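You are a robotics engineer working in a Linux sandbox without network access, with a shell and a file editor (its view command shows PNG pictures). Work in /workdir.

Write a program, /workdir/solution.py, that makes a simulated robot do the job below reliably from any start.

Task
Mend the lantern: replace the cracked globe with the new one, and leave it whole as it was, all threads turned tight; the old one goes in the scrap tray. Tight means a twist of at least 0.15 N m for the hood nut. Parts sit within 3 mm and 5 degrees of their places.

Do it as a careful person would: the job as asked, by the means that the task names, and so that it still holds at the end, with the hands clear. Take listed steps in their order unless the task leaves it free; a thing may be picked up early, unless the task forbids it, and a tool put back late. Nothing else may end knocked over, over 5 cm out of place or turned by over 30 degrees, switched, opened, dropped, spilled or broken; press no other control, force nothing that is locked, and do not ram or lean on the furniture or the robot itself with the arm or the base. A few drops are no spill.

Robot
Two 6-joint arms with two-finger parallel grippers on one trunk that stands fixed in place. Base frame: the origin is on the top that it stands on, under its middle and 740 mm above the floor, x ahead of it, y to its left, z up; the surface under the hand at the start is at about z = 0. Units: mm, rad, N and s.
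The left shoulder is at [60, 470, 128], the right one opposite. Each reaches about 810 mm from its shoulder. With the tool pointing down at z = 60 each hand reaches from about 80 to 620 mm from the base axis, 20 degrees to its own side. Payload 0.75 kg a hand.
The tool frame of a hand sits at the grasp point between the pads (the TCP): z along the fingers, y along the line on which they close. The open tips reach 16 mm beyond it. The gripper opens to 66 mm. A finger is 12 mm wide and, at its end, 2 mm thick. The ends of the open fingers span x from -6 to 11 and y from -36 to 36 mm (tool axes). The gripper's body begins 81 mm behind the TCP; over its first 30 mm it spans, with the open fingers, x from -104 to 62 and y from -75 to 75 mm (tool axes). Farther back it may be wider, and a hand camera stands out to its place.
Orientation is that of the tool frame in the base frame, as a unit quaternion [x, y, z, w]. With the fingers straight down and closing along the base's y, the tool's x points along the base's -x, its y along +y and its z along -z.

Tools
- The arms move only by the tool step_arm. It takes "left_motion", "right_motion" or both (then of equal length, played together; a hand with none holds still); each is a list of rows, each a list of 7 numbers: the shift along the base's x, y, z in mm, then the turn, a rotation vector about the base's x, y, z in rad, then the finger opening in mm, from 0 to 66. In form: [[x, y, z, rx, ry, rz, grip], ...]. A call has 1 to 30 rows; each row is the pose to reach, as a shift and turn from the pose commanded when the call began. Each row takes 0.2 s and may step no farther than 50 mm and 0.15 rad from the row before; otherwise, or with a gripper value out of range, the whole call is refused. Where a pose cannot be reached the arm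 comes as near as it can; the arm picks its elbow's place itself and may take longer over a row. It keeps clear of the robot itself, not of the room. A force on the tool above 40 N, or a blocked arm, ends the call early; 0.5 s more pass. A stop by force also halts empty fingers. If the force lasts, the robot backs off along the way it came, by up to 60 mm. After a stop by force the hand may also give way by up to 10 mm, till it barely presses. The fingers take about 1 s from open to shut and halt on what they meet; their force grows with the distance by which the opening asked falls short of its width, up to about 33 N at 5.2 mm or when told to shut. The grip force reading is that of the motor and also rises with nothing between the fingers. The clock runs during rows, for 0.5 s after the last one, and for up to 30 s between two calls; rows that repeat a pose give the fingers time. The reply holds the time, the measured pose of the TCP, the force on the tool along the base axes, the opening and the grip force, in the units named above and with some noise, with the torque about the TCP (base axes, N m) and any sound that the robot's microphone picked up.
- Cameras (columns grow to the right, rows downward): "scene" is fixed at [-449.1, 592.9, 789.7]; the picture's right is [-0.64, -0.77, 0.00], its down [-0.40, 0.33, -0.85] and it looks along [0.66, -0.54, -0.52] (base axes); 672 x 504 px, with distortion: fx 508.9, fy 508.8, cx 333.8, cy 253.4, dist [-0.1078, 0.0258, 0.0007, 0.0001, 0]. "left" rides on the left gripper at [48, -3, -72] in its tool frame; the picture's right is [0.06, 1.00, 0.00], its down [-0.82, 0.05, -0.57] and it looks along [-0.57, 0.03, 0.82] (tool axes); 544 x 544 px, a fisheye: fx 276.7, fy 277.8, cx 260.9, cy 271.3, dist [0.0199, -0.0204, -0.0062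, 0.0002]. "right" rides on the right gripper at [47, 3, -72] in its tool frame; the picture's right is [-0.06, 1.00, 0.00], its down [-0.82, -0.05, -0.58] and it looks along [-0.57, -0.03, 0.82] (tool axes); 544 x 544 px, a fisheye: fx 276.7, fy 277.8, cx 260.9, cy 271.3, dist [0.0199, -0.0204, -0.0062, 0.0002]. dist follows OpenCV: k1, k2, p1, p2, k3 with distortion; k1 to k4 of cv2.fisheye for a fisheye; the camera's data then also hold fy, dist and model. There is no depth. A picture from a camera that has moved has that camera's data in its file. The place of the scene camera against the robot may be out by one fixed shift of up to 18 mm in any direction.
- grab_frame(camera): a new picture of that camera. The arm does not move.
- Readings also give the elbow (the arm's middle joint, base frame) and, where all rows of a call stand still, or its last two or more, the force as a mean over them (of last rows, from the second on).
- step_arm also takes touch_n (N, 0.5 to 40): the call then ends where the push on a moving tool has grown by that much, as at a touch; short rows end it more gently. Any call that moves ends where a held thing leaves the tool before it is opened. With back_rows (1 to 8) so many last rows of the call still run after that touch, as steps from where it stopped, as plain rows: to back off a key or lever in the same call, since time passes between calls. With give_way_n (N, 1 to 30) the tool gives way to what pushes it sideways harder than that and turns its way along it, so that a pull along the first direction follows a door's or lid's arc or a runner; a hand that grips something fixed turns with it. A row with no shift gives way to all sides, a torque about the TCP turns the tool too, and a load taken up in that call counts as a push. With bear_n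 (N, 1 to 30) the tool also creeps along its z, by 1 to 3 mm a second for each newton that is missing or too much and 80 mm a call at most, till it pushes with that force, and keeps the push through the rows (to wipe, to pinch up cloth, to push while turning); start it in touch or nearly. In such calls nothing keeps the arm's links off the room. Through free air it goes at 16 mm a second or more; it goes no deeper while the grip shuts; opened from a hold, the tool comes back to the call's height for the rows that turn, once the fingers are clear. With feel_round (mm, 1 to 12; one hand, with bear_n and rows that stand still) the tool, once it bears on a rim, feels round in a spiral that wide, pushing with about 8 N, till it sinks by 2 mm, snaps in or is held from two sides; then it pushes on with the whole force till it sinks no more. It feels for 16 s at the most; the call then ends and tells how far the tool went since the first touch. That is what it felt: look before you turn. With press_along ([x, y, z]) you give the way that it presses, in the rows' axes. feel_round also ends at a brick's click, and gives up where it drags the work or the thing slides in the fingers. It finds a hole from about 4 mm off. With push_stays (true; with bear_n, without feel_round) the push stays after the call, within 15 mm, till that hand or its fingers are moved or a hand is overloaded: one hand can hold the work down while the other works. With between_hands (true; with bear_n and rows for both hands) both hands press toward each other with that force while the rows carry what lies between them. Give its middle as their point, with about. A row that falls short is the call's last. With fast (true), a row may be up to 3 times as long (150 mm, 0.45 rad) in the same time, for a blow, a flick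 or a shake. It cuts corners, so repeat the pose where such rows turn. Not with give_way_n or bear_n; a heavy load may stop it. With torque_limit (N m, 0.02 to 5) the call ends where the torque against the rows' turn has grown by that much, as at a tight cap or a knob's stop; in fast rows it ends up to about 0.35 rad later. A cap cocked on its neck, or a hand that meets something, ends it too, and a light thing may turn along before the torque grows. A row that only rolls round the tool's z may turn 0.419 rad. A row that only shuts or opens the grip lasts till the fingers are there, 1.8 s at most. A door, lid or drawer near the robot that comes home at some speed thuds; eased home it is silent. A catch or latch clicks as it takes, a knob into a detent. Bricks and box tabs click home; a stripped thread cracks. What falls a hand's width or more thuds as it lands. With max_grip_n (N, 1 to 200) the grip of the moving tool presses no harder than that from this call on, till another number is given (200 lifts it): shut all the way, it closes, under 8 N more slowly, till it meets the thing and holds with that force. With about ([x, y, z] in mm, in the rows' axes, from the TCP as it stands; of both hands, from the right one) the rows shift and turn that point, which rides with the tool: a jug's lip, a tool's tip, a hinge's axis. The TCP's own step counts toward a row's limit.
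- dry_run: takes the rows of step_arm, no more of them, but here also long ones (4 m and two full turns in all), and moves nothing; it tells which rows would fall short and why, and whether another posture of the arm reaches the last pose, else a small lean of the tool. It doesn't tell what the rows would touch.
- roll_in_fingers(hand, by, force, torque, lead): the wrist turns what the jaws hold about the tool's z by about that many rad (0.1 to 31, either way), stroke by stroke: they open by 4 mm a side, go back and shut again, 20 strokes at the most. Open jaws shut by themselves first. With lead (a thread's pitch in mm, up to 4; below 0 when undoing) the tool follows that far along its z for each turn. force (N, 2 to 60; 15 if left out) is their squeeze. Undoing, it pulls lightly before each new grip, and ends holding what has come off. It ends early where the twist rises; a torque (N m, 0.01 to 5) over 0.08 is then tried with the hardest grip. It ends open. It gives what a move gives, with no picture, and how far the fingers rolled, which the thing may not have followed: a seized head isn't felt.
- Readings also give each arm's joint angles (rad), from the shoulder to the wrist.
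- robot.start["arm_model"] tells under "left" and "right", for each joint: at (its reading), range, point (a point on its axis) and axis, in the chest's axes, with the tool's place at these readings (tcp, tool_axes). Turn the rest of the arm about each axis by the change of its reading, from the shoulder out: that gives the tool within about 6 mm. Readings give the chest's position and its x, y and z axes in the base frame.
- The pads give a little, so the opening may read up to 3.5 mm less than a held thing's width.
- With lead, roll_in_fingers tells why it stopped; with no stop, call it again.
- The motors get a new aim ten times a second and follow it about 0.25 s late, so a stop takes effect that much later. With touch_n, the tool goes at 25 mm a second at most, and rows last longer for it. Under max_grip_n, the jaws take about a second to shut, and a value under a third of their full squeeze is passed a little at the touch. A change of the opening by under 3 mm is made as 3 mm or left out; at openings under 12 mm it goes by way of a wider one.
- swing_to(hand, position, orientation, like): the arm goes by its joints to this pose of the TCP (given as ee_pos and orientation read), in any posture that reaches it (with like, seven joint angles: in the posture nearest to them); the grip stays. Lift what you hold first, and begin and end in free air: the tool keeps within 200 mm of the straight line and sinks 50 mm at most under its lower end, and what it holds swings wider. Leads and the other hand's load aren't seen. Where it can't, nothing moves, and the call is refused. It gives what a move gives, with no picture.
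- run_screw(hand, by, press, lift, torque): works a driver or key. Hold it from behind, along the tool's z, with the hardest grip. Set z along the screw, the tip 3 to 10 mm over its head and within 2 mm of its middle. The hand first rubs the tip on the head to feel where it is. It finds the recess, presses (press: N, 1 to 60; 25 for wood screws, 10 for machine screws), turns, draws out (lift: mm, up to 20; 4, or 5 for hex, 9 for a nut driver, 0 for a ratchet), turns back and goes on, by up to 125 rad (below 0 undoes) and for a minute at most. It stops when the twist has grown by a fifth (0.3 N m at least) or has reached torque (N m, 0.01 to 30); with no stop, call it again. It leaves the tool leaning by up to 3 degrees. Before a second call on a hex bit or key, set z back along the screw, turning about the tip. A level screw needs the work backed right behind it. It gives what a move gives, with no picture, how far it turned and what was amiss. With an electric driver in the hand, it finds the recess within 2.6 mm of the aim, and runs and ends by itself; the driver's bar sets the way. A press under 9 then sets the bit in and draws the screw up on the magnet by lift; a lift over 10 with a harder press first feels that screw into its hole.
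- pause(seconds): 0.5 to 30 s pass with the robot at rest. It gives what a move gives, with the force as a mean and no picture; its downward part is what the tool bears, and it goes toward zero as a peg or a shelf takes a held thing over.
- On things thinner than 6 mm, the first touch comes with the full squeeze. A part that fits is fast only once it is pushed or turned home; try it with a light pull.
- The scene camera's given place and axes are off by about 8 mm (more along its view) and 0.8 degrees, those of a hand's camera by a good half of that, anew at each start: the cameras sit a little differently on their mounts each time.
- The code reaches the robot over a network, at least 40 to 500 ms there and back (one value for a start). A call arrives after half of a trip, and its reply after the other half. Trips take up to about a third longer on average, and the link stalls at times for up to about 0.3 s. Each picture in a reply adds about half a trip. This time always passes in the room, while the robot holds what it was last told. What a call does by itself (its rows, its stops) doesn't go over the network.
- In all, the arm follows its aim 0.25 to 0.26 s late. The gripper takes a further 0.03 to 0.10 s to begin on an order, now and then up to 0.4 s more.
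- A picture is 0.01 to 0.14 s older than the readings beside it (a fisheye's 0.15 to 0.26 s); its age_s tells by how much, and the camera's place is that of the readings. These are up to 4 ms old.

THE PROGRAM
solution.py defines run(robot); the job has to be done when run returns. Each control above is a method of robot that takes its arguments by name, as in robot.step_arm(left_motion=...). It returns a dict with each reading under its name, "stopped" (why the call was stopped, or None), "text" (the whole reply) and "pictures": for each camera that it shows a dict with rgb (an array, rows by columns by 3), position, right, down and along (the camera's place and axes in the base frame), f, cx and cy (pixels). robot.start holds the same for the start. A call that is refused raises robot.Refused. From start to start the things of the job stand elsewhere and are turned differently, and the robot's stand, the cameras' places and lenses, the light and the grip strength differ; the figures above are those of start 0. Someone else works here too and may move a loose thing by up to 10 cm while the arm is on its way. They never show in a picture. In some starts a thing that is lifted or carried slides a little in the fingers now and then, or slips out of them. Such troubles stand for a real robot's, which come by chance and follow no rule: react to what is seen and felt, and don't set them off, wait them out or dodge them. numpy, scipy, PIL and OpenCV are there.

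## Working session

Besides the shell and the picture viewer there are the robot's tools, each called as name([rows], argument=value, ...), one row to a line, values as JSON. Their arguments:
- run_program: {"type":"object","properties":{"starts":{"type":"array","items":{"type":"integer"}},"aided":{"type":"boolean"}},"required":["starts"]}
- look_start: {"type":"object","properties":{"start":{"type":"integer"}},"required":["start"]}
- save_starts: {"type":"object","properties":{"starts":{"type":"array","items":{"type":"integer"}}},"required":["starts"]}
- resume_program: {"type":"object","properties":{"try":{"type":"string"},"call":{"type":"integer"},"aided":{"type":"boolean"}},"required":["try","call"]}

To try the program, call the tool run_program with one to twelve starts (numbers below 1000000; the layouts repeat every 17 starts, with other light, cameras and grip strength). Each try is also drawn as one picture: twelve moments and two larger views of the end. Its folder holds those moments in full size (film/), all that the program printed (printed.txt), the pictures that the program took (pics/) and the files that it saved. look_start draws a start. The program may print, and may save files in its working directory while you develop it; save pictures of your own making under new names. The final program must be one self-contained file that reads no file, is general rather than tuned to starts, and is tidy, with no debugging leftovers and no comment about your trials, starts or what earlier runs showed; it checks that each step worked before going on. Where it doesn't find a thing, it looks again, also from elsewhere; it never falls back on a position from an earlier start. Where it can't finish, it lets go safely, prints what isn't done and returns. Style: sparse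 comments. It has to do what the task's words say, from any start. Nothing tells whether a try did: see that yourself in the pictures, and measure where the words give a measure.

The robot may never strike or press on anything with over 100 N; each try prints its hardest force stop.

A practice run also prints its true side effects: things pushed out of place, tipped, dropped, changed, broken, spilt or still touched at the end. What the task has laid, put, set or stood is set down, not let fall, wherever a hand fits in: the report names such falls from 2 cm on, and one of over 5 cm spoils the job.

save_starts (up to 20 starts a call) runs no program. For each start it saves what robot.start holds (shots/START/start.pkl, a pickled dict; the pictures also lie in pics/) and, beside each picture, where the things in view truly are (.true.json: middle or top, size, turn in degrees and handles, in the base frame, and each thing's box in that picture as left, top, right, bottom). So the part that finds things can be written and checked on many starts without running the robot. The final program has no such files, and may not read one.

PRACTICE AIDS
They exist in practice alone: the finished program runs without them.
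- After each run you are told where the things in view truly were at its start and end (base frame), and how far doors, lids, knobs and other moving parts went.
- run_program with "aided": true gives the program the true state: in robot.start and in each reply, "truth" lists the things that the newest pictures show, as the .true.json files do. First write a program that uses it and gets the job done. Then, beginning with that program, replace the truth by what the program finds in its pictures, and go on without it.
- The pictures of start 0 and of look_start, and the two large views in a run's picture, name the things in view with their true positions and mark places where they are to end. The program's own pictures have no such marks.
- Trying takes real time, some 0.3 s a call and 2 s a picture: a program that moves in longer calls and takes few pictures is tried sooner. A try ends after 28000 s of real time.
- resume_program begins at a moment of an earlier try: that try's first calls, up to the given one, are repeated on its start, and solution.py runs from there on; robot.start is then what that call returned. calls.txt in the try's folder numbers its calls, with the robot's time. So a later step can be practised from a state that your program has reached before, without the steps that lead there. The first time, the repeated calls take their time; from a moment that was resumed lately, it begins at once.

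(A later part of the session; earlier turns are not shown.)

```bash
cd /workdir; cat src/b_arm.py
```

```text
# ---------------------------------------------------------------- arms

SAFE_HEIGHT, SLANT_HEIGHT, PINCH = 305.0, 135.0, 6.0


class Trouble(Exception):
    """A step did not work."""


def upright_tilt(axis):
    """The tilt at which an unrolled hand holds a part upright, from the part's axis in the tool frame."""
    return np.arctan2(-axis[0], -axis[2])


class Arm:
    """One arm. A pose is the grasp point, the tool's tilt away from the shoulder (0 is down), its roll and its sideways lean."""

    def __init__(self, robot, side):
        self.robot, self.side = robot, side
        model = robot.start["arm_model"][side]
        joints = np.array(model["point"], float)
        self.shoulder = joints[1] + robot.start["chest position"]
        self.upper, self.fore = norm(joints[3] - joints[1]), norm(joints[5] - joints[3])
        self.hand = norm(model["tcp"] - joints[5])
        self.slack, self.rise, self.lantern = np.zeros(3), 0.0, np.zeros(3)
        self.doubt = np.diag([4.0, 4, 4, 8, 1000, 1000]) ** 2
        self.trim, self.twist, self.up = np.zeros(3), np.zeros(3), UP
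        self.grip, self.part, self.hold = 66.0, None, None
        self.take_reading(robot.start)
        self.sighted_from = self.reading
        self.restart()
        point, tool = self.reading
        self.aim = (point + 6.5 * UP, turn(turn_onto(tool[:, 2], -UP)) @ tool)

        picture = robot.start["pictures"][side]
        self.lens, self.gains = Fisheye(picture), np.ones(3, np.float32)
        axes = Rotation.from_matrix(np.column_stack([picture[k] for k in ("right", "down", "along")])).as_matrix()
        self.mount = (self.reading[1].T @ axes, (picture["position"] - self.reading[0]) @ self.reading[1])

    def take_reading(self, reply):
        self.reply = reply
        self.reading = (np.array(reply[self.side + "_ee_pos"], float),
                        Rotation.from_quat(reply[self.side + "_orientation"]).as_matrix())
        self.gap = reply[self.side + "_finger_gap"]
        self.push, self.torque = reply[self.side + "_ft_force"][2], reply[self.side + "_wrist_torque"][2]

    def restart(self):
        """Takes the measured pose as the commanded one."""
        self.aim = self.reading
        point, tool = self.pose
        self.goal = (point, *self.angles_of(point, tool))

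    def out(self, point):
        return unit((point - self.shoulder) * FLAT)

    def basis(self, point):
        """Away from the shoulder, across, up."""
        return np.column_stack([self.out(point), np.cross(UP, self.out(point)), UP])

    def station(self, distance, heading, height):
        """A point by its distance from the shoulder and its heading, turned from ahead toward the other arm."""
        sideways = -np.sign(self.shoulder[1]) * np.sin(heading)
        return self.shoulder * FLAT + [distance * np.cos(heading), distance * sideways, height]

    def along(self, point, tilt, lean):
        return self.basis(point) @ [np.sin(tilt) * np.cos(lean), np.sin(lean), -np.cos(tilt) * np.cos(lean)]

    def tool_frame(self, point, tilt, roll=0.0, lean=0.0):
        along, across = self.along(point, tilt, lean), self.along(point, tilt, lean + np.pi / 2)
        return np.column_stack([np.cross(across, along), across, along]) @ turn(UP * roll)

    def angles_of(self, point, tool):
        out, across, up = tool[:, 2] @ self.basis(point)
        tilt, lean = np.arctan2(out, -up), np.arcsin(across)
        return tilt, turn_vector(self.tool_frame(point, tilt, 0, lean).T @ tool)[2], lean

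    def links(self, point, tilt, lean=0.0):
        """Elbow and wrist."""
        wrist = point - self.hand * self.along(point, tilt, lean)
        span = norm(wrist - self.shoulder)
        bend = np.arccos(np.clip((self.upper ** 2 + span ** 2 - self.fore ** 2) / (2 * self.upper * span), -1, 1))
        elbow = self.shoulder + self.upper * turn(np.cross(self.out(point), UP) * bend) @ unit(wrist - self.shoulder)
        return elbow, wrist

    def sag(self, point, tilt):
        """How far above a point the hand has to be sent."""
        return 0.06 * (norm(self.links(point, tilt)[1] - self.shoulder) - 280) - self.rise

    def posture(self, point, tilt):
        """How far the wrist is from the shoulder, and how much it is bent."""
        elbow, wrist = self.links(point + UP * self.sag(point, tilt), tilt + self.slack[0])
        span, forearm, out = wrist - self.shoulder, wrist - elbow, self.out(point)
        return norm(span) * (span @ out > 95), np.arctan2(forearm @ out, -forearm[2]) - tilt - self.slack[0]

    def reaches(self, point, tilt):
        span, bend = self.posture(point, tilt)
        return 150 < span < self.upper + self.fore - 15 and 0.06 < bend < 2.1

    def clearance(self, point, tilt, lean=0.0):
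        """How near the middle of the forearm and hand comes to the lantern's tip."""
        elbow, wrist = self.links(point, tilt, lean)
        line = np.vstack([np.linspace(elbow, wrist, 60), np.linspace(wrist, point, 40)])
        return norm(line - self.lantern - UP * np.minimum(line[:, 2:], ROD_TOP), axis=1).min()

    def slack_axes(self, point, tool):
        """The axes about which the hand may be turned against its readings: pitch, forearm, tool."""
        elbow, wrist = self.links(point, *self.angles_of(point, tool)[::2])
        return np.column_stack([np.cross(UP, self.out(point)), unit(wrist - elbow), tool[:, 2]])

    def corrected(self, point, tool):
        return point + UP * self.rise, turn(self.slack_axes(point, tool) @ self.slack) @ tool

    @property
    def pose(self):
        return self.corrected(*self.reading)

    def take_bearing(self, view, fit):
        """Kalman update of slack, rise and the lantern's place from one sight of it, standing upright on the table."""
        point, tool = view.reading
        top, axis = (fit.foot + 200 * fit.axis - view.tcp) @ view.tool, fit.axis @ view.tool
        axes = self.slack_axes(point, tool)

        def residual(x):
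            frame = turn(axes @ x[:3] * DEG) @ tool
            return np.r_[point + frame @ top + [-x[4], -x[5], x[3] - 200], (frame @ axis)[:2] / DEG]

        moved = norm(point - self.sighted_from[0]) + 200 * norm(tool[:, 2] - self.sighted_from[1][:, 2])
        self.sighted_from = view.reading
        self.doubt += np.diag([0.1, 0.1, 0.1, 0.3, 0.3, 0.3] + moved * np.array([3, 3, 2, 15, 10, 10]) / 1000) ** 2
        x = np.r_[self.slack / DEG, self.rise, self.lantern[:2]]
        r = residual(x)
        if norm(r[:2]) > 6:
            self.doubt[4:, 4:] += np.eye(2) * norm(r[:2]) ** 2
        slopes = np.column_stack([(residual(x + 0.01 * e) - r) / 0.01 for e in np.eye(6)])
        noise = np.diag([0.3, 0.3, 0.6, 0.4, 0.4] + (norm(top) / 100) ** 2 * np.array([0.5, 0.5, 0.7, 0.08, 0.08])) ** 2
        gain = self.doubt @ slopes.T @ np.linalg.inv(slopes @ self.doubt @ slopes.T + noise)
        x, self.doubt = x - gain @ r, self.doubt - gain @ slopes @ self.doubt
        self.slack, self.rise, self.lantern = x[:3] * DEG, x[3], np.r_[x[4:], 0]

    def command(self, point, tilt, roll, lean):
        tool = self.tool_frame(point, tilt, roll, lean)
        tool = turn(self.slack_axes(point, tool) @ (self.twist - self.slack)) @ tool
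        point = point + UP * self.sag(point, tilt) + self.basis(point) @ self.trim
        span = point - self.hand * tool[:, 2] - self.shoulder
        return point - unit(span) * max(0, norm(span) + 6 - self.upper - self.fore), tool

    def row(self, point, tool):
        return [*(point - self.aim[0]).tolist(), *turn_vector(tool @ self.aim[1].T).tolist(), self.grip]

    def play(self, aims, largest_turn=0.13, **options):
        """Sends the hand through these commanded poses. Returns why it was stopped, if it was."""
        steps, last = [], self.aim
        for point, tool in aims:
            shift, swing = point - last[0], turn_vector(tool @ last[1].T)
            count = int(max(norm(shift) / 45, norm(swing) / largest_turn)) + 1
            steps += [(last[0] + shift * f, turn(swing * f) @ last[1]) for f in np.arange(1, count + 1) / count]
            last = point, tool
        while steps:
            rows = []
            for row in (self.row(*step) for step in steps[:30]):
                if rows and norm(np.subtract(row, rows[-1])[3:6]) > 0.5:
                    break
                rows.append(row)
            self.take_reading(self.robot.step_arm(**{self.side + "_motion": rows}, **options))
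            self.aim, steps = steps[len(rows) - 1], steps[len(rows):]
            if self.reply["stopped"]:
                self.restart()
                return self.reply["stopped"]
            if "out of reach" in self.reply["text"] and norm(self.aim[0] - self.reading[0]) > 30:
                self.restart()
                self.aim = self.command(*self.goal)
                return "out of reach"
        return None

    def follow(self, goals, **options):
        self.goal = goals[-1]
        stop = self.play([self.command(*goal) for goal in goals], **options)
        if self.lost_part:
            raise Trouble(f"the {self.part.name} slipped out of the {self.side} hand")
        if stop:
            raise Trouble(f"the {self.side} arm was stopped: {stop}")

    def path(self, start, end):
        """An eased swing round the shoulder from one pose to another."""
        def polar(point, *angles):
            x, y, _ = point - self.shoulder
            return np.array([np.hypot(x, y), np.arctan2(y, x), point[2], *angles])

        a, b = polar(*start), polar(*end)
        count = int(max(norm(end[0] - start[0]) / 28, norm((b - a)[[1, 3, 4, 5]]) / 0.08)) + 2
        poses = [a + (b - a) * (1 - np.cos(np.pi * k / count)) / 2 for k in range(1, count + 1)]
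        return [(self.shoulder * FLAT + [d * np.cos(h), d * np.sin(h), z], *angles) for d, h, z, *angles in poses]

    def tilt_for(self, point, tilt):
        """That tilt, or the nearest with which the point is in reach."""
        tilts = [t for t in tilt + np.arange(-80, 81, 2) * DEG if min(tilt, 0) - 0.2 < t < 1.5 and self.reaches(point, t)]
        if not tilts:
            raise Trouble(f"{point.round()} is out of the {self.side} arm's reach")
        return min(tilts, key=lambda t: abs(t - tilt))

    def within_reach(self, point, tilt=0.0, roll=0.0, lean=0.0):
        return point, self.tilt_for(point, tilt), roll, lean

    def move(self, *pose):
        end = self.within_reach(*pose)
        self.follow(self.path(self.goal, end) + [end])

    def raised(self, point, height):
        """The point at that height over a point or, beside the mast, somewhat nearer to the shoulder."""
        inward = 1.5 * max(0, 210 - norm(point[:2])) * (point[0] < 0)
        return point * FLAT + UP * max(point[2], height) - inward * self.out(point)

    def route(self, pose, over):
        """The poses that lead to a pose by way of a height that clears what is in between."""
        end = self.within_reach(*pose)
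        if apart(end[0], self.goal[0]) <= 25 and abs(end[2] - self.goal[2]) < 0.5:
            return self.path(self.goal, end) + [end]
        first, second = (self.within_reach(self.raised(point, over), *angles) for point, *angles in (self.goal, end))
        up = self.path(self.goal, first) if norm(first[0] - self.goal[0]) > 0.1 else []
        across, down = self.path(first, second), self.path(second, end)
        shared = min(4, len(across) // 2, len(down) // 2)
        corner = [(a[0] + d[0] - second[0], a[1] + d[1] - second[1], *a[2:]) for a, d in zip(across[-shared:], down)]
        return up + across[:-shared] + corner + down[shared:] + [end]

    def travel(self, *pose, over=SAFE_HEIGHT):
        self.slant_out()
        self.follow(self.route(pose, over))

    def slant(self, point, angles):
        """The way back along the fingers, per millimetre of height."""
        along = self.along(point, *angles[::2])
        return along / along[2]

    def can_slant_in(self, point, angles, over):
        """Whether the hand can come to a pose along its fingers without meeting the robot itself."""
        way_in = [(point + height * self.slant(point, angles), *angles) for height in np.linspace(SLANT_HEIGHT - point[2], PINCH, 8)]
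        goals = self.route(way_in[0], over)
        rows = np.array([self.row(*self.command(*goal)) for goal in goals[::len(goals) // 22 + 1] + way_in])
        for last, swing in zip(rows[:, 3:6], rows[1:, 3:6]):
            swing -= 2 * np.pi * unit(swing) * (norm(swing - last) > np.pi)
        return "fall short" not in self.robot.dry_run(**{self.side + "_motion": rows.tolist()})["text"]

    def slant_in(self, point, angles, over, height):
        """Comes toward a pose along the fingers, as far as that height."""
        self.travel(point + (SLANT_HEIGHT - point[2]) * self.slant(point, angles), *angles, over=over)
        self.up = self.slant(point, angles)
        self.plumb(height, 10)

    def slant_out(self):
        try:
            if apart(self.up, UP) > 0.01:
                self.plumb(SLANT_HEIGHT, 10)
        finally:
            self.up = UP

    def settle(self, point, tilt=0.0, roll=0.0, lean=0.0, within=0.6, lead=6.0):
        """Comes to a pose exactly. It always comes in the same way, so that the joints' friction stays the same."""
        aside, frame = point + self.basis(point) @ [lead, lead, 0], self.tool_frame(point, tilt, roll, lean)
        way_in = [aside + 15 * self.up] * 3 + [point + height * self.up for height in (10, 5, 0, 0)]
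        for _ in range(4):
            self.follow([(p, tilt, roll, lean) for p in way_in])
            at, tool = self.pose
            off, askew = (point - at) @ self.basis(point), turn_vector(frame @ tool.T)
            if norm(off[:2]) < within and abs(off[2]) < 2.5 + within and norm(askew[:2]) < 0.8 * DEG:
                return
            axes = self.slack_axes(at, tool)
            self.trim = (self.trim + off * [0.9, 0.8, 0.7]).clip(-15, 15)
            self.twist = (self.twist + np.linalg.solve(axes.T @ axes + 0.1 * np.eye(3), axes.T @ askew)).clip(-0.08, 0.08)

    def nudge(self, point):
        """A small correction toward a point, without leaving it."""
        aimed, *angles = self.goal
        self.trim = (self.trim + 0.7 * (aimed - self.pose[0]) @ self.basis(point)).clip(-15, 15)
        self.follow([(point, *angles)] * 2)

    def plumb(self, height, pace=5.0):
        """Goes up or down, along the slant after slant_in. Returns how far above that height the hand ends."""
        point, *angles = self.goal
        heights = np.linspace(point[2], height, int(abs(height - point[2]) / pace) + 2)
        self.follow([(point + (z - point[2]) * self.up, *angles) for z in [*heights[1:], height]])
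        return self.pose[0][2] - height

    def sink_to(self, height):
        """Goes down until the hand itself is at that height."""
        lag = self.plumb(height + 3) + 3
        if lag > 1.5:
            self.plumb(self.goal[0][2] - min(lag, 12))

    def touch_down(self, height):
        """Lowers the held part in small steps until it rests on something, which is expected at that height.
        A part that seems to sink well below it is being pushed up between the fingers."""
        lag = free = self.plumb(self.goal[0][2] - 4, 2)
        idle = self.push
        while lag - free < 16:
            before, lag = lag, self.plumb(self.goal[0][2] - 3, 2)
            above = self.load.foot[2] - height
            held_up = lag - free > (3.5 if above < 5 else 8) and (lag - before > 1.8 or above < 0)
            if held_up or self.push - idle > (9 if above > -3 else 5) or above < -12:
                return True
            free = min(free + 0.3, lag)
        return False

    def draw(self, height):
        """A long way straight up or down, steering back to the line after each stretch."""
        stretch, rising, trim = 10, height > self.goal[0][2], self.trim.copy()
        self.trim[0] += 2 * rising
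        while abs(height - self.goal[0][2]) > 0.1:
            self.plumb(self.goal[0][2] + np.clip(height - self.goal[0][2], -stretch, stretch), stretch / 4)
            point = self.goal[0]
            self.trim[0] = np.clip(self.trim[0] + 0.8 * (point - self.pose[0]) @ self.out(point), -15, 15)
            stretch = min(2 * stretch, 32)
        if rising:
            self.trim = trim

    def roll(self, angle, pace=0.4):
        """Rolls the wrist alone."""
        point, tilt, start, lean = self.goal
        rolls = np.linspace(0, angle - start, int(abs(angle - start) / pace) + 2)[1:]
        self.goal = (point, tilt, angle, lean)
        if stop := self.play([(self.aim[0], self.aim[1] @ turn(UP * r)) for r in rolls], 0.41):
            raise Trouble(f"the {self.side} wrist was stopped: {stop}")

    def shut(self, force):
        self.grip = 0.0
        self.play([self.aim], max_grip_n=force)
        return self.gap

    def open(self, gap=66.0):
        if self.grip != gap:
            self.grip, self.part = float(gap), None
            self.play([self.aim])

    def look(self):
        return View(self, self.robot.grab_frame(camera=self.side)["pictures"][self.side])

    def grasp(self, part, place):
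        """Shuts on a part that is at that place."""
        point, tool = self.pose
        if abs(self.shut(part.force) - part.width) > 5:
            self.open(part.opening)
            raise Trouble(f"the {part.name} is not between the fingers")
        axis = place.axis @ tool
        axis = unit(axis * ([0, 1, 0] if abs(axis[1]) > 0.7 else [1, 0, 1]))
        self.part, self.hold = part, Place((part.middle(place) - point) @ tool * [1, 0, 1] - axis * part.top / 2, axis)

    @property
    def lost_part(self):
        return self.part and self.gap < self.part.width - 8

    @property
    def load(self):
        """Where the held part is."""
        point, tool = self.pose
        return Place(point + tool @ self.hold.foot, tool @ unit(self.hold.axis))

    def carrying(self, foot):
        """The grasp point and tilt with which the held part stands upright at foot."""
        point, tilt = foot, upright_tilt(self.hold.axis)
        for _ in range(3):
            point = foot - self.tool_frame(point, tilt) @ self.hold.foot
        return point, tilt
```

run_program(starts=[112,113,114,115,116,117,118,119,120,121,122,123])

```text
start 112: the program ran to its end; ended at 948 s after 515 calls; force stops 0; side effects: none; picture: runs/072_start112/film.png
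truly, at the start (base frame, mm): canister lantern middle [225.0, -18.0, 118.0], turned -40.0 degrees; new globe middle [101.0, -208.0, 35.0], turned 32.0 degrees; lantern hood middle [216.0, -29.0, 206.0], turned -40.0 degrees; hood nut middle [216.0, -29.0, 232.0], turned -40.0 degrees; cracked globe middle [216.0, -29.0, 159.0], turned -40.0 degrees; scrap tray top [296.0, 207.0, 4.0], turned -70.0 degrees; leaflet middle [449.0, -378.0, 133.0], turned -89.0 degrees; scrap tray middle [296.0, 207.0, 14.0], turned -70.0 degrees
truly, at the end (base frame, mm): canister lantern middle [226.0, -17.0, 118.0], turned -36.0 degrees; new globe middle [218.0, -28.0, 159.0], turned 20.0 degrees; lantern hood middle [217.0, -29.0, 206.0], turned -38.0 degrees; hood nut middle [218.0, -28.0, 232.0], turned -6.0 degrees; cracked globe middle [289.0, 209.0, 39.0], turned -13.0 degrees; scrap tray top [296.0, 207.0, 4.0], turned -70.0 degrees; leaflet middle [449.0, -378.0, 133.0], turned -89.0 degrees; scrap tray middle [296.0, 207.0, 14.0], turned -70.0 degrees
Setback: the nut is no longer where it was.
The lantern is mended.
sim 948 real 1225 calls 515 views 77

start 113: the program ran to its end; ended at 855 s after 572 calls; force stops 0; side effects: none; picture: runs/072_start113/film.png
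truly, at the start (base frame, mm): canister lantern middle [227.0, -193.0, 118.0], turned -13.0 degrees; new globe middle [393.0, -391.0, 35.0], turned 31.0 degrees; lantern hood middle [224.0, -206.0, 206.0], turned -13.0 degrees; hood nut middle [224.0, -206.0, 232.0], turned -13.0 degrees; cracked globe middle [224.0, -206.0, 159.0], turned -13.0 degrees; scrap tray top [158.0, 69.0, 4.0], turned -14.0 degrees; leaflet middle [519.0, -138.0, 133.0], turned -49.0 degrees
truly, at the end (base frame, mm): canister lantern middle [242.0, -178.0, 118.0], turned -28.0 degrees; new globe middle [236.0, -191.0, 159.0], turned 58.0 degrees; lantern hood middle [236.0, -190.0, 206.0], turned -30.0 degrees; hood nut middle [236.0, -190.0, 232.0], turned -8.0 degrees; cracked globe middle [159.0, 57.0, 39.0], turned 11.0 degrees; scrap tray top [158.0, 69.0, 4.0], turned -14.0 degrees
The lantern is mended.
sim 855 real 1205 calls 572 views 89

start 114: the program ran to its end; ended at 984 s after 550 calls; force stops 0; side effects: none; picture: runs/072_start114/film.png
truly, at the start (base frame, mm): canister lantern middle [260.0, -66.0, 118.0], turned -137.0 degrees; new globe middle [308.0, -259.0, 35.0], turned -139.0 degrees; lantern hood middle [251.0, -55.0, 206.0], turned -137.0 degrees; hood nut middle [251.0, -55.0, 232.0], turned -137.0 degrees; cracked globe middle [251.0, -55.0, 159.0], turned -137.0 degrees; scrap tray top [255.0, 149.0, 4.0], turned -95.0 degrees; leaflet middle [498.0, -394.0, 133.0], turned -89.0 degrees
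truly, at the end (base frame, mm): canister lantern middle [264.0, -65.0, 118.0], turned -140.0 degrees; new globe middle [255.0, -55.0, 159.0], turned -119.0 degrees; lantern hood middle [255.0, -55.0, 206.0], turned -136.0 degrees; hood nut middle [255.0, -54.0, 232.0], turned -112.0 degrees; cracked globe middle [251.0, 148.0, 39.0], turned -125.0 degrees; scrap tray top [255.0, 149.0, 4.0], turned -95.0 degrees; leaflet middle [498.0, -394.0, 133.0], turned -89.0 degrees
The lantern is mended.
sim 984 real 1316 calls 550 views 86

start 115: the program ran to its end; ended at 827 s after 516 calls; force stops 0; side effects: none; picture: runs/072_start115/film.png
truly, at the start (base frame, mm): canister lantern middle [185.0, -61.0, 118.0], turned -134.0 degrees; new globe middle [146.0, -309.0, 35.0], turned -135.0 degrees; lantern hood middle [174.0, -51.0, 206.0], turned -134.0 degrees; hood nut middle [174.0, -51.0, 232.0], turned -134.0 degrees; cracked globe middle [174.0, -51.0, 159.0], turned -134.0 degrees; scrap tray top [184.0, 169.0, 4.0], turned -124.0 degrees; leaflet middle [431.0, -435.0, 133.0], turned -101.0 degrees
truly, at the end (base frame, mm): canister lantern middle [191.0, -48.0, 118.0], turned -152.0 degrees; new globe middle [185.0, -36.0, 159.0], turned -143.0 degrees; lantern hood middle [186.0, -35.0, 206.0], turned -150.0 degrees; hood nut middle [185.0, -36.0, 232.0], turned -135.0 degrees; cracked globe middle [188.0, 179.0, 39.0], turned -123.0 degrees; scrap tray top [184.0, 169.0, 4.0], turned -124.0 degrees; leaflet middle [431.0, -435.0, 133.0], turned -101.0 degrees
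The lantern is mended.
sim 827 real 1071 calls 516 views 74

start 116: the program ran to its end; ended at 895 s after 517 calls; force stops 0; side effects: none; picture: runs/072_start116/film.png
truly, at the start (base frame, mm): canister lantern middle [229.0, -32.0, 118.0], turned -163.0 degrees; new globe middle [35.0, -173.0, 35.0], turned -24.0 degrees; lantern hood middle [225.0, -18.0, 206.0], turned -163.0 degrees; hood nut middle [225.0, -18.0, 232.0], turned -163.0 degrees; cracked globe middle [225.0, -18.0, 159.0], turned -163.0 degrees; scrap tray top [263.0, 187.0, 4.0], turned -53.0 degrees; leaflet middle [410.0, -389.0, 133.0], turned -91.0 degrees; scrap tray middle [263.0, 187.0, 14.0], turned -53.0 degrees
truly, at the end (base frame, mm): canister lantern middle [235.0, -35.0, 118.0], turned -168.0 degrees; new globe middle [232.0, -22.0, 159.0], turned -57.0 degrees; lantern hood middle [232.0, -22.0, 206.0], turned -168.0 degrees; hood nut middle [232.0, -21.0, 232.0], turned -125.0 degrees; cracked globe middle [265.0, 188.0, 39.0], turned -142.0 degrees; scrap tray top [263.0, 187.0, 4.0], turned -53.0 degrees; leaflet middle [410.0, -389.0, 133.0], turned -91.0 degrees; scrap tray middle [263.0, 187.0, 14.0], turned -53.0 degrees
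The lantern is mended.
sim 895 real 1192 calls 517 views 76

start 117: the program ran to its end; ended at 880 s after 492 calls; force stops 0; side effects: none; picture: runs/072_start117/film.png
truly, at the start (base frame, mm): canister lantern middle [281.0, -140.0, 118.0], turned -87.0 degrees; new globe middle [203.0, -285.0, 35.0], turned -75.0 degrees; lantern hood middle [267.0, -140.0, 206.0], turned -87.0 degrees; hood nut middle [267.0, -140.0, 232.0], turned -87.0 degrees; cracked globe middle [267.0, -140.0, 159.0], turned -87.0 degrees; scrap tray top [277.0, 100.0, 4.0], turned -69.0 degrees; leaflet middle [451.0, -486.0, 133.0], turned -85.0 degrees
truly, at the end (base frame, mm): canister lantern middle [286.0, -151.0, 118.0], turned -98.0 degrees; new globe middle [272.0, -149.0, 159.0], turned -90.0 degrees; lantern hood middle [272.0, -150.0, 206.0], turned -100.0 degrees; hood nut middle [272.0, -149.0, 232.0], turned -49.0 degrees; cracked globe middle [277.0, 97.0, 39.0], turned -66.0 degrees; scrap tray top [277.0, 100.0, 4.0], turned -69.0 degrees; leaflet middle [451.0, -486.0, 133.0], turned -85.0 degrees
The lantern is mended.
sim 880 real 1167 calls 492 views 71

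start 118: the program ran to its end; ended at 1137 s after 584 calls; force stops 0; side effects: none; picture: runs/072_start118/film.png
truly, at the start (base frame, mm): canister lantern middle [242.0, -62.0, 118.0], turned -80.0 degrees; new globe middle [100.0, -285.0, 35.0], turned 8.0 degrees; lantern hood middle [228.0, -64.0, 206.0], turned -80.0 degrees; hood nut middle [228.0, -64.0, 232.0], turned -80.0 degrees; cracked globe middle [228.0, -64.0, 159.0], turned -80.0 degrees; scrap tray top [115.0, 148.0, 4.0], turned -50.0 degrees; leaflet middle [592.0, -211.0, 133.0], turned -32.0 degrees
truly, at the end (base frame, mm): canister lantern middle [244.0, -72.0, 118.0], turned -89.0 degrees; new globe middle [231.0, -73.0, 159.0], turned -20.0 degrees; lantern hood middle [230.0, -73.0, 206.0], turned -85.0 degrees; hood nut middle [230.0, -72.0, 232.0], turned -70.0 degrees; cracked globe middle [114.0, 143.0, 39.0], turned -61.0 degrees; scrap tray top [115.0, 148.0, 4.0], turned -50.0 degrees
Setback: the cracked globe slipped out of the right hand.
The lantern is mended.
sim 1137 real 1487 calls 584 views 85

start 119: the program ran to its end; ended at 885 s after 533 calls; force stops 0; side effects: none; picture: runs/072_start119/film.png
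truly, at the start (base frame, mm): canister lantern middle [178.0, -130.0, 118.0], turned -40.0 degrees; new globe middle [166.0, -319.0, 35.0], turned 104.0 degrees; lantern hood middle [169.0, -141.0, 206.0], turned -40.0 degrees; hood nut middle [169.0, -141.0, 232.0], turned -40.0 degrees; cracked globe middle [169.0, -141.0, 159.0], turned -40.0 degrees; scrap tray top [235.0, 155.0, 4.0], turned -110.0 degrees; leaflet middle [445.0, -377.0, 133.0], turned -79.0 degrees
truly, at the end (base frame, mm): canister lantern middle [182.0, -128.0, 118.0], turned -44.0 degrees; new globe middle [172.0, -140.0, 159.0], turned 114.0 degrees; lantern hood middle [172.0, -139.0, 206.0], turned -43.0 degrees; hood nut middle [172.0, -138.0, 232.0], turned -12.0 degrees; cracked globe middle [225.0, 168.0, 39.0], turned -45.0 degrees; scrap tray top [235.0, 155.0, 4.0], turned -110.0 degrees; leaflet middle [445.0, -377.0, 133.0], turned -79.0 degrees
The lantern is mended.
sim 885 real 1200 calls 533 views 73

start 120: the program ran to its end; ended at 848 s after 540 calls; force stops 0; side effects: none; picture: runs/072_start120/film.png
truly, at the start (base frame, mm): canister lantern middle [266.0, -38.0, 118.0], turned -66.0 degrees; new globe middle [60.0, -262.0, 35.0], turned -72.0 degrees; lantern hood middle [253.0, -44.0, 206.0], turned -66.0 degrees; hood nut middle [253.0, -44.0, 232.0], turned -66.0 degrees; cracked globe middle [253.0, -44.0, 159.0], turned -66.0 degrees; scrap tray top [206.0, 161.0, 4.0], turned -93.0 degrees; leaflet middle [419.0, -385.0, 133.0], turned -82.0 degrees
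truly, at the end (base frame, mm): canister lantern middle [261.0, -50.0, 118.0], turned -77.0 degrees; new globe middle [247.0, -53.0, 159.0], turned -111.0 degrees; lantern hood middle [246.0, -54.0, 206.0], turned -81.0 degrees; hood nut middle [247.0, -54.0, 232.0], turned -37.0 degrees; cracked globe middle [204.0, 148.0, 39.0], turned -49.0 degrees; scrap tray top [206.0, 161.0, 4.0], turned -93.0 degrees; leaflet middle [419.0, -385.0, 133.0], turned -82.0 degrees
The lantern is mended.
sim 848 real 1152 calls 540 views 73

start 121: the program ran to its end; ended at 957 s after 586 calls; force stops 0; side effects: none; picture: runs/072_start121/film.png
truly, at the start (base frame, mm): canister lantern middle [280.0, -172.0, 118.0], turned -122.0 degrees; new globe middle [351.0, -337.0, 35.0], turned -78.0 degrees; lantern hood middle [268.0, -164.0, 206.0], turned -122.0 degrees; hood nut middle [268.0, -164.0, 232.0], turned -122.0 degrees; cracked globe middle [268.0, -164.0, 159.0], turned -122.0 degrees; scrap tray top [279.0, 31.0, 4.0], turned -112.0 degrees; leaflet middle [539.0, -449.0, 133.0], turned -83.0 degrees
truly, at the end (base frame, mm): canister lantern middle [287.0, -170.0, 118.0], turned -130.0 degrees; new globe middle [276.0, -160.0, 159.0], turned -57.0 degrees; lantern hood middle [276.0, -161.0, 206.0], turned -120.0 degrees; hood nut middle [276.0, -161.0, 232.0], turned 38.0 degrees; cracked globe middle [275.0, 22.0, 39.0], turned -103.0 degrees; scrap tray top [279.0, 31.0, 4.0], turned -112.0 degrees; leaflet middle [539.0, -449.0, 133.0], turned -83.0 degrees
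Setback: the nut slipped out of the right hand.
The lantern is mended.
sim 956 real 1267 calls 586 views 90

start 122: the program ran to its end; ended at 892 s after 575 calls; force stops 0; side effects: none; picture: runs/072_start122/film.png
truly, at the start (base frame, mm): canister lantern middle [298.0, -46.0, 118.0], turned -130.0 degrees; new globe middle [354.0, -288.0, 35.0], turned -108.0 degrees; lantern hood middle [288.0, -37.0, 206.0], turned -130.0 degrees; hood nut middle [288.0, -37.0, 232.0], turned -130.0 degrees; cracked globe middle [288.0, -37.0, 159.0], turned -130.0 degrees; scrap tray top [229.0, 198.0, 4.0], turned -95.0 degrees; leaflet middle [579.0, -417.0, 133.0], turned -74.0 degrees; scrap tray middle [229.0, 198.0, 14.0], turned -95.0 degrees
truly, at the end (base frame, mm): canister lantern middle [302.0, -53.0, 118.0], turned -129.0 degrees; new globe middle [292.0, -44.0, 159.0], turned -88.0 degrees; lantern hood middle [291.0, -44.0, 206.0], turned -113.0 degrees; hood nut middle [292.0, -44.0, 232.0], turned -105.0 degrees; cracked globe middle [215.0, 189.0, 39.0], turned -100.0 degrees; scrap tray top [229.0, 198.0, 4.0], turned -95.0 degrees; leaflet middle [579.0, -417.0, 133.0], turned -74.0 degrees; scrap tray middle [229.0, 198.0, 14.0], turned -95.0 degrees
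Setback: the hood is no longer where it was.
The lantern is mended.
sim 892 real 1202 calls 575 views 88

start 123: the program ran to its end; ended at 943 s after 508 calls; force stops 0; side effects: none; picture: runs/072_start123/film.png
truly, at the start (base frame, mm): canister lantern middle [315.0, 18.0, 118.0], turned -177.0 degrees; new globe middle [328.0, -231.0, 35.0], turned -55.0 degrees; lantern hood middle [314.0, 32.0, 206.0], turned -177.0 degrees; hood nut middle [314.0, 32.0, 232.0], turned -177.0 degrees; cracked globe middle [314.0, 32.0, 159.0], turned -177.0 degrees; scrap tray top [466.0, 257.0, 4.0], turned -77.0 degrees; scrap tray middle [466.0, 257.0, 14.0], turned -77.0 degrees
truly, at the end (base frame, mm): canister lantern middle [291.0, 60.0, 118.0], turned -174.0 degrees; new globe middle [256.0, -185.0, 35.0], turned 144.0 degrees; lantern hood middle [240.0, 236.0, 16.0], turned -166.0 degrees; hood nut middle [137.0, 147.0, 10.0], turned -147.0 degrees; cracked globe middle [462.0, 256.0, 39.0], turned -142.0 degrees; scrap tray top [466.0, 257.0, 4.0], turned -77.0 degrees; scrap tray middle [466.0, 257.0, 14.0], turned -77.0 degrees
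Setback: the new globe is no longer where it was.
Setback: the lantern does not stay in place.
Setback: the lantern does not stay in place.
Setback: the lantern does not stay in place.
Setback: the lantern does not stay in place.
Setback: the lantern does not stay in place.
Not done: the new globe is not on the lantern; the hood is not on the lantern; the nut is not on the lantern; the nut is not tightened; the lantern is not back in its place.
sim 943 real 1258 calls 508 views 111
```

```bash
cd /workdir; grep -E "TROUBLE|!!|CK" runs/072_start123/trace.txt | cut -c1-200; cat dev/tr.sh
```

```text
   0.0 next_step CK 0 survey 
  39.7 next_step CK 14 unscrew 
 235.8 next_step CK 133 lay_aside (nut)
 286.6 next_step CK 164 lay_aside (hood)
 343.2 next_step CK 196 scrap_old_globe 
 427.6 next_step CK 244 fit (new globe)
 447.1     !! TROUBLE the new globe is no longer where it was
 456.5 next_step CK 257 retrieve (new globe)
 468.4 next_step CK 263 fit (new globe)
 621.5    !! TROUBLE the lantern does not stay in place
 630.3 next_step CK 352 fit (new globe)
 690.7    !! TROUBLE the lantern does not stay in place
 700.0 next_step CK 387 fit (new globe)
 757.9    !! TROUBLE the lantern does not stay in place
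 766.5 next_step CK 421 fit (new globe)
 823.8    !! TROUBLE the lantern does not stay in place
 832.4 next_step CK 455 fit (new globe)
 889.7    !! TROUBLE the lantern does not stay in place
# usage: tr.sh RUN.START from to [pattern]
d=$(ls -d /workdir/runs/$(printf %03d ${1%.*})_start${1#*.}); awk -v a=$2 -v b=$3 '$1+0>=a && $1+0<=b' $d/trace.txt | grep -vE "> (travel|settle|way_for|room_for|lay_aside|put_back)" | grep -E "${4:-.}" | sed -E -e 's/ +/ /g' -e 's/\[ /[/g' -e 's/ \]/]/g' -e "s/ F \[[^]]*\]/${F:+&}/" -e 's/ #[0-9]+$//' -e 's/ r0.00//' -e 's/follow //' -e 's/goal //' | cut -c1-${W:-170}
```

View /workdir/runs/072_start123/film.png

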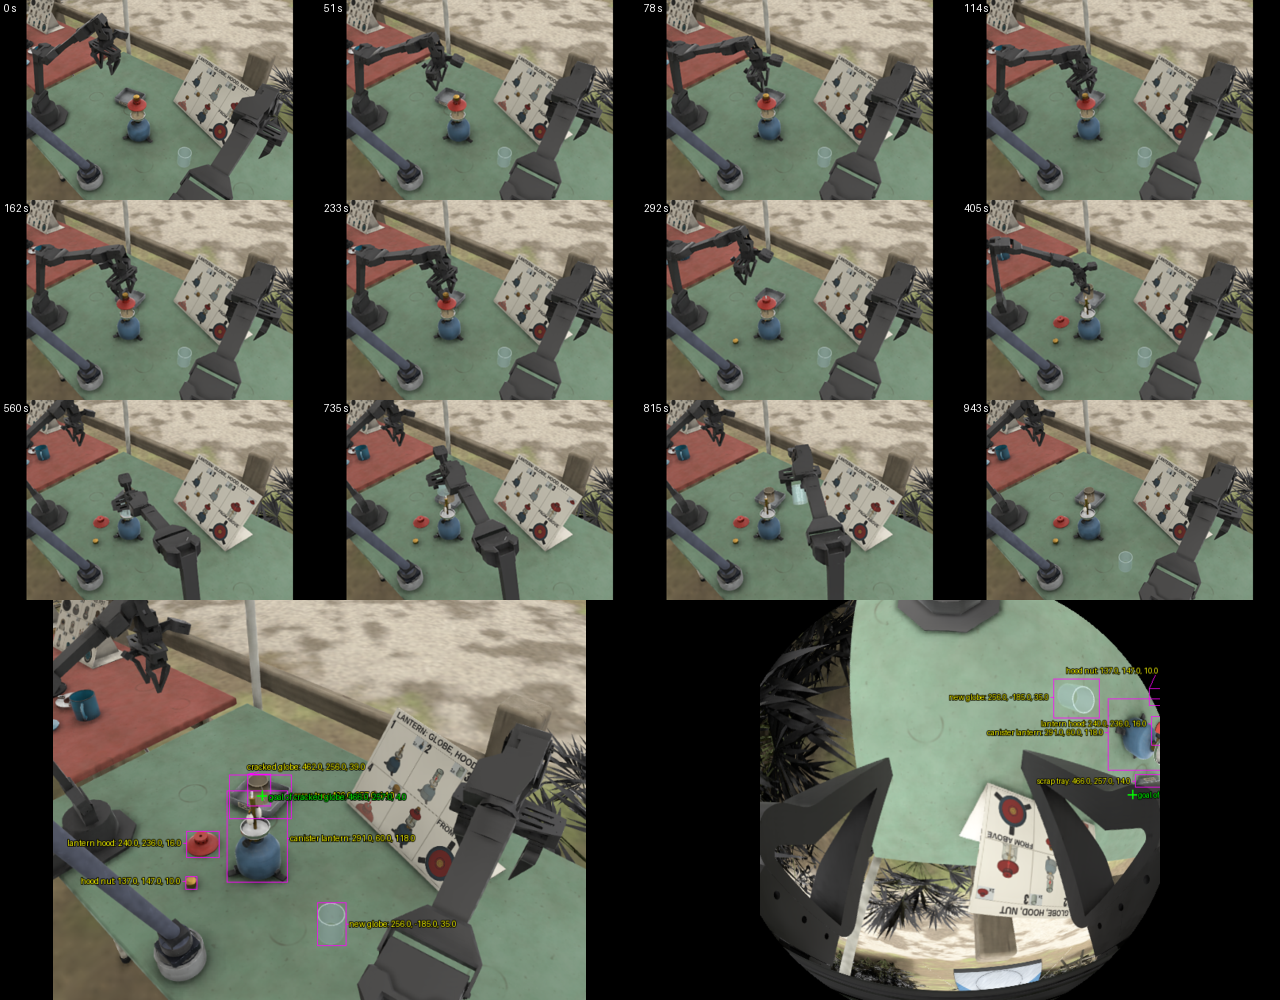

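```bash
cd /workdir; W=190 bash dev/tr.sh 72.123 468 625 "> [a-z]|take_bearing|hold|touch|way_for" | head -120
```

```text
 468.4 > is_handy new globe [351.3 -162.8 0.] 
 468.4 way_for (R,0.73)
 468.4 > fit new globe 
 468.4 > take new globe () True 
 468.4 way_for (R,0.73)
 468.4 > face_lantern R (-70,0,292) 0 5 
 480.2 take_bearing r slack [-0.8 -2.1 0.3] rise -4.3 lantern [287.9 70.4] 
 483.2 take_bearing r slack [-0.7 -2.1 0.5] rise -4.2 lantern [287.8 70.7] 
 483.2 > pick_up new globe R 0.73 
 487.5 > seize R new globe Fit([354.7 -168.8 -4.1] tilt[-0.8 0.2] [1. 1.] n163) 0.73 
 509.1 check_hold v44 Fit([351. -176.9 23.7] tilt[0.2 0.3] [0.77 0.58] n165) hold [33.6 -0.1 38.1] [-37.1 0.1 -43.6]
 509.1 > put_on R new globe 
 509.1 > face_lantern R (0,0,300.76) 0.71 3 
 520.8 take_bearing r slack [0.6 -2.4 1.3] rise -2.2 lantern [287.5 66.4] 
 523.5 take_bearing r slack [0.9 -2.4 1.4] rise -2.0 lantern [287.4 65.5] 
 523.5 check_hold v47 Fit([286.5 63.3 250.] tilt[-0.5 0.5] [0.56 0.54] n134) hold [33.5 -0.5 38.] [-37. 0.7 -43.7]
 530.0 > draw 193.13 
 538.8 check_hold v48 Fit([284.7 53.8 150.4] tilt[0.2 0.2] [0.33 0.55] n106) hold [41. -0.4 30.3] [-38.1 -0. -42.8]
 538.8 take_bearing r slack [2.1 -2.6 1.3] rise -2.9 lantern [288.2 60.7] 
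 543.9 check_hold v49 Fit([286. 55.3 145.7] tilt[0.3 0.3] [0.4 0.47] n106) hold [44.9 -1.1 26.1] [-38.5 0.1 -42.4]
 543.9 take_bearing r slack [2.2 -2.7 1.4] rise -3.1 lantern [288.7 61.] 
 557.8 touch_down True foot [289.9 64. 131.1] lantern [288.7 61.]
 557.8 check_hold v50 Fit([289.4 63.8 131.3] tilt[0.3 -1.] [0.24 0.5] n90) hold [45.1 -0.7 25.7] [-39.1 -0.2 -41.9]
 557.8 > draw 299.51 
 568.5 > face_lantern R (0,0,299.51) 0.75 3 
 572.7 > seek_lantern R 
 576.7 take_bearing r slack [2.7 -4. 1.9] rise -17.9 lantern [295. 40.8] 
 582.7 > seek_lantern R 
 586.9 take_bearing r slack [2. -3.9 1.7] rise -17.7 lantern [295.8 48.3] 
 593.0 take_bearing r slack [1.1 -3.6 2.2] rise -3.3 lantern [290.2 65.9] 
 595.7 > seek_lantern R 
 599.7 take_bearing r slack [-0. -2.4 1.4] rise -4.2 lantern [290.2 70.] 
 605.6 > seek_lantern R 
 609.5 take_bearing r slack [-0.4 -2.3 1.3] rise -4.9 lantern [289.9 71.5] 
 617.5 > seek_lantern R 
 621.5 take_bearing r slack [-0.5 -2.1 1.5] rise -8.3 lantern [289.9 70.] 
 621.5 > back_off R 
 621.5 > park R 
```

```bash
cd /workdir; F=1 W=200 bash dev/tr.sh 72.123 519 590 | head -90
```

```text
 520.8 r [287.8 70.7 300.8] t40 off [-1.2 0.2 -0.8] rot [-0.1 -0.1 0.1] trim [-7. -2.9 9.1] gap 56.6 F [5.4, 14.3, 6.6] Tz 0.0
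 520.8 find v45 BARE_KIND Fit([293. 74.5 -2.3] tilt[-1.2 -1.9] [1. 0.86 0.59] n56)
 520.8 take_bearing r slack [0.6 -2.4 1.3] rise -2.2 lantern [287.5 66.4] 
 523.5 r [287.5 66.4 300.8] t40 off [-2. 0.2 -0.4] rot [0.1 -0. -0.] trim [-7. -2.9 9.1] gap 56.6 F [5.1, 14.1, 5.0] Tz -0.03
 523.5 find v46 BARE_KIND Fit([288.7 68.9 -0.3] tilt[-0.3 -0.9] [0.9 0.83 0.5] n51)
 523.5 take_bearing r slack [0.9 -2.4 1.4] rise -2.0 lantern [287.4 65.5] 
 523.5 check_hold v47 Fit([286.5 63.3 250.] tilt[-0.5 0.5] [0.56 0.54] n134) hold [33.5 -0.5 38.] [-37. 0.7 -43.7]
 525.8 r [287.4 66.7 315.6] t40 off [-6.1 -0.2 4.3] rot [0. -0.2 0.] trim [-7. -2.9 9.1] gap 56.6 F [-4.5, -6.3, -6.3] Tz -0.04
 527.9 r [287.4 66.7 300.6] t40 off [-1.6 -0.4 1.] rot [-0.1 0. 0.] trim [-7. -2.9 9.1] gap 56.6 F [5.5, 14.2, 5.0] Tz -0.09
 530.0 r [287.4 66.7 300.6] t40 off [0.6 0.7 -0.7] rot [0.1 0. 0.1] trim [-5.5 -2.6 8.5] gap 56.6 F [6.0, 13.8, 5.4] Tz 0.05
 530.0 > draw 193.13 
 531.9 r [287.4 66.7 290.6] t40 off [-0.2 0.5 -1.6] rot [-0. 0.1 0.1] trim [-5.5 -2.6 8.5] gap 56.6 F [5.5, 12.5, 4.9] Tz 0.0
 533.8 r [287.4 66.7 270.6] t40 off [-1.3 -0.6 -1.7] rot [0.1 -0. 0.1] trim [-5.4 -2.6 8.5] gap 56.6 F [4.8, 13.8, 1.9] Tz -0.07
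 535.6 r [287.4 66.7 238.6] t40 off [-1.6 -2. -2.6] rot [-0.1 -0.1 -0.1] trim [-4.3 -2.6 8.5] gap 56.6 F [5.9, 11.6, 2.9] Tz 0.02
 537.5 r [287.4 66.7 206.6] t40 off [-2.4 -1.8 1.8] rot [0.1 -0.6 0.] trim [-3. -2.6 8.5] gap 56.6 F [3.2, 8.2, 1.9] Tz -0.03
 538.8 r [287.4 66.7 193.1] t40 off [-2.1 -2.3 7.1] rot [0.1 -1.1 -0.] trim [-1.1 -2.6 8.5] gap 56.6 F [1.4, 3.5, 1.8] Tz -0.02
 538.8 check_hold v48 Fit([284.7 53.8 150.4] tilt[0.2 0.2] [0.33 0.55] n106) hold [41. -0.4 30.3] [-38.1 -0. -42.8]
 538.8 find v48 BARE_KIND Fit([290.1 66.4 1.] tilt[-0.5 -1.7] [0.87 0.77 0.] n66)
 538.8 take_bearing r slack [2.1 -2.6 1.3] rise -2.9 lantern [288.2 60.7] 
 541.8 r [292. 70.6 192.4] t42 off [-0.4 0.3 9.] rot [-0. -1.2 0.2] trim [0.7 -2.6 8.5] gap 56.6 F [0.8, 3.7, 1.6] Tz 0.03
 543.9 r [292. 70.6 192.4] t42 off [-0.4 0.4 2.7] rot [0.3 -0.2 0.2] trim [1. -2.8 2.2] gap 56.6 F [0.7, 3.1, 2.9] Tz 0.04
 543.9 check_hold v49 Fit([286. 55.3 145.7] tilt[0.3 0.3] [0.4 0.47] n106) hold [44.9 -1.1 26.1] [-38.5 0.1 -42.4]
 543.9 find v49 BARE_KIND Fit([288.9 62.2 0.4] tilt[-0. -0.3] [0.9 0.67 0.] n63)
 543.9 take_bearing r slack [2.2 -2.7 1.4] rise -3.1 lantern [288.7 61.] 
 546.6 r [293.8 75.9 192.] t42 off [0.3 0.1 3.6] rot [0.1 -0.3 0.] trim [1. -2.8 2.2] gap 56.6 F [2.4, 2.2, 2.5] Tz 0.06
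 548.7 r [293.8 75.9 192.] t42 off [-0. 0.3 2.1] rot [0.3 -0.2 0.1] trim [0.7 -2.8 -0.3] gap 56.6 F [-0.7, 2.4, 2.4] Tz -0.03
 550.2 r [293.8 75.9 188.] t42 off [-0.7 0.5 1.5] rot [0.3 -0.1 0.1] trim [0.7 -2.8 -0.3] gap 56.6 F [-0.2, 2.6, 2.8] Tz -0.05
 551.4 r [293.8 75.9 185.] t42 off [-0.9 0.4 1.7] rot [0.3 -0.2 0.1] trim [0.7 -2.8 -0.3] gap 56.6 F [-0.1, 3.0, 2.6] Tz -0.06
 552.7 r [293.8 75.9 182.] t42 off [-0.5 0.4 2.2] rot [0.2 -0.3 0.2] trim [0.7 -2.8 -0.3] gap 56.6 F [-0.2, 0.9, 2.4] Tz -0.01
 554.0 r [293.8 75.9 179.] t42 off [-0.3 0.1 2.4] rot [0.2 -0.3 0.2] trim [0.7 -2.8 -0.3] gap 56.6 F [-0.2, 1.6, 3.3] Tz -0.02
 555.3 r [293.8 75.9 176.] t42 off [0.6 0.2 5.4] rot [0.2 -0.8 0.2] trim [0.7 -2.8 -0.3] gap 56.6 F [0.1, 1.9, 5.8] Tz 0.02
 556.5 r [293.8 75.9 173.] t42 off [1.4 -0.6 8.3] rot [0.4 -1.2 -0.3] trim [0.7 -2.8 -0.3] gap 56.6 F [1.0, 1.7, 7.2] Tz 0.06
 557.8 r [293.8 75.9 170.] t42 off [1.9 -0.5 11.1] rot [0.5 -1.6 -0.2] trim [0.7 -2.8 -0.3] gap 56.6 F [1.1, 3.3, 9.0] Tz 0.0
 557.8 touch_down True foot [289.9 64. 131.1] lantern [288.7 61.]
 557.8 check_hold v50 Fit([289.4 63.8 131.3] tilt[0.3 -1.] [0.24 0.5] n90) hold [45.1 -0.7 25.7] [-39.1 -0.2 -41.9]
 557.8 > draw 299.51 
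 560.1 r [293.8 75.9 180.] t42 off [-0.2 -0.7 0.8] rot [0.3 -0.3 -0.3] trim [2.7 -2.8 -0.3] gap 56.6 F [-4.0, -8.4, -0.1] Tz 0.05
 562.0 r [293.8 75.9 200.] t42 off [-0.1 -0.6 -8.9] rot [0.1 0.8 -0.2] trim [2.9 -2.8 -0.3] gap 56.6 F [-4.5, -7.2, -4.8] Tz -0.06
 563.9 r [293.8 75.9 232.] t42 off [2.5 0.4 -11.6] rot [0.2 1.2 -0.] trim [3. -2.8 -0.3] gap 56.6 F [-4.0, -6.2, -4.4] Tz -0.06
 565.5 r [293.8 75.9 264.] t42 off [1.4 0.5 -14.4] rot [-0. 1.6 0.] trim [1. -2.8 -0.3] gap 56.6 F [-1.0, -3.2, -5.7] Tz 0.06
 567.4 r [293.8 75.9 296.] t42 off [0.1 0.5 -3.9] rot [0.1 0.6 -0.1] trim [-0.1 -2.8 -0.3] gap 56.6 F [-4.5, -8.6, -6.3] Tz -0.04
 568.5 r [293.8 75.9 299.5] t42 off [-0.1 0.4 -2.1] rot [0.2 0.4 -0.1] trim [-0.2 -2.8 -0.3] gap 56.6 F [-5.4, -11.7, -7.3] Tz -0.03
 568.5 > face_lantern R (0,0,299.51) 0.75 3 
 570.6 r [288.7 61. 299.5] t43 off [6.5 1.3 -11.8] rot [0.1 1.5 0.] trim [0.7 -2.8 -0.3] gap 56.6 F [4.9, 13.4, 3.5] Tz 0.03
 572.7 r [288.7 61. 299.5] t43 off [0.1 -1. -2.7] rot [0.2 -0.1 -0.2] trim [-5.1 -3.9 7.9] gap 56.6 F [4.3, 12.5, 4.5] Tz -0.06
 572.7 find v51 BARE_KIND None
 572.7 > seek_lantern R 
 576.7 r [333. -88.7 305.] t8 off [-4.7 -0.6 13.4] rot [-0.3 -1.5 -0.2] trim [-5.1 -3.9 7.9] gap 56.6 F [-7.6, -10.2, -9.9] Tz 0.08
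 576.7 find v52 BARE_KIND Fit([289.2 44.8 21.7] tilt[0.7 -0.9] [0.95 0.65 0.] n29)
 576.7 take_bearing r slack [2.7 -4. 1.9] rise -17.9 lantern [295. 40.8] 
 580.6 r [295. 40.8 314.5] t43 off [0.7 -6.4 -0.1] rot [-0.1 -0.1 -0.9] trim [-5.1 -3.9 7.9] gap 56.6 F [5.6, 8.6, 4.1] Tz 0.08
 582.7 r [295. 40.8 299.5] t43 off [-0.6 -1.4 -1.1] rot [0.3 -0.2 -0.1] trim [-5.1 -3.9 7.9] gap 56.6 F [5.2, 12.2, 5.0] Tz -0.04
 582.7 find v53 BARE_KIND None
 582.7 > seek_lantern R 
 586.9 r [335.7 -110. 305.] t6 off [-4.7 -1.2 12.9] rot [-0. -1.3 -0.5] trim [-5.1 -3.9 7.9] gap 56.6 F [-7.8, -9.6, -10.1] Tz 0.04
 586.9 find v54 BARE_KIND Fit([292.8 43.1 -3.6] tilt[0.9 1.4] [0.89 0.64 0.] n25)
 586.9 take_bearing r slack [2. -3.9 1.7] rise -17.7 lantern [295.8 48.3] 
```

```bash
cd /workdir; python3 dev/w.py 3,420 72.123:46,47,48,49,50,51; cat dev/w.py | head -40
```

```text
exec(open('/workdir/dev/off.py').read()); exec(compile(open('/workdir/src/c_job.py').read(),'c_job','exec'))
class Run:
    def __init__(s,r):
        s.dir=rundir(r); L=pickle.load(open(s.dir+'/log.pkl','rb')); s.V=L['views']; s.start=L['start']; s.n=len(s.V)
    def view(s,i):
        d=s.V[i]; a=Arm(Stub(s.start),d['side']); a.reading=d['reading']; a.gap=d['gap']; a.mount=d['mount']; a.slack=d['slack']; a.rise=d['rise']; a.gains=d['gains']
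        v=View(a,dict(rgb=cv2.imread(f'{s.dir}/im/{i:03d}.png')[:,:,::-1])); v.d=d; return v
    def pic(s,i,k=1,crop=None):
        v=s.view(i); F=v.d['fits']; best={}
        for n,g,a,f in F:
            if n not in best or f[3]>best[n][3]: best[n]=f
        im=draw(v,[(globals()[n],Fit(*f)) for n,f in best.items() if f[3]>0 and n in globals()],k)
        if crop: x,y,w=[c*k for c in crop]; im=im[y:y+w,x:x+w]
        return im
if __name__=='__main__' and len(sys.argv)>2 and sys.argv[0].endswith('w.py'):
    items=[]
    for a in sys.argv[2:]:
        r,idx=a.split(':'); R=Run(r); items+=[(R,i%R.n,f'{r}:{i%R.n}') for i in np.atleast_1d(eval(idx)) if i<R.n]
    o=[int(x) for x in sys.argv[1].split(',')]
    mont([R.pic(i,2,o[2:] or None) for R,i,_ in items],o[0],'/workdir/view/a.png',size=(o[1],o[1]),labels=[l for *_,l in items])
```

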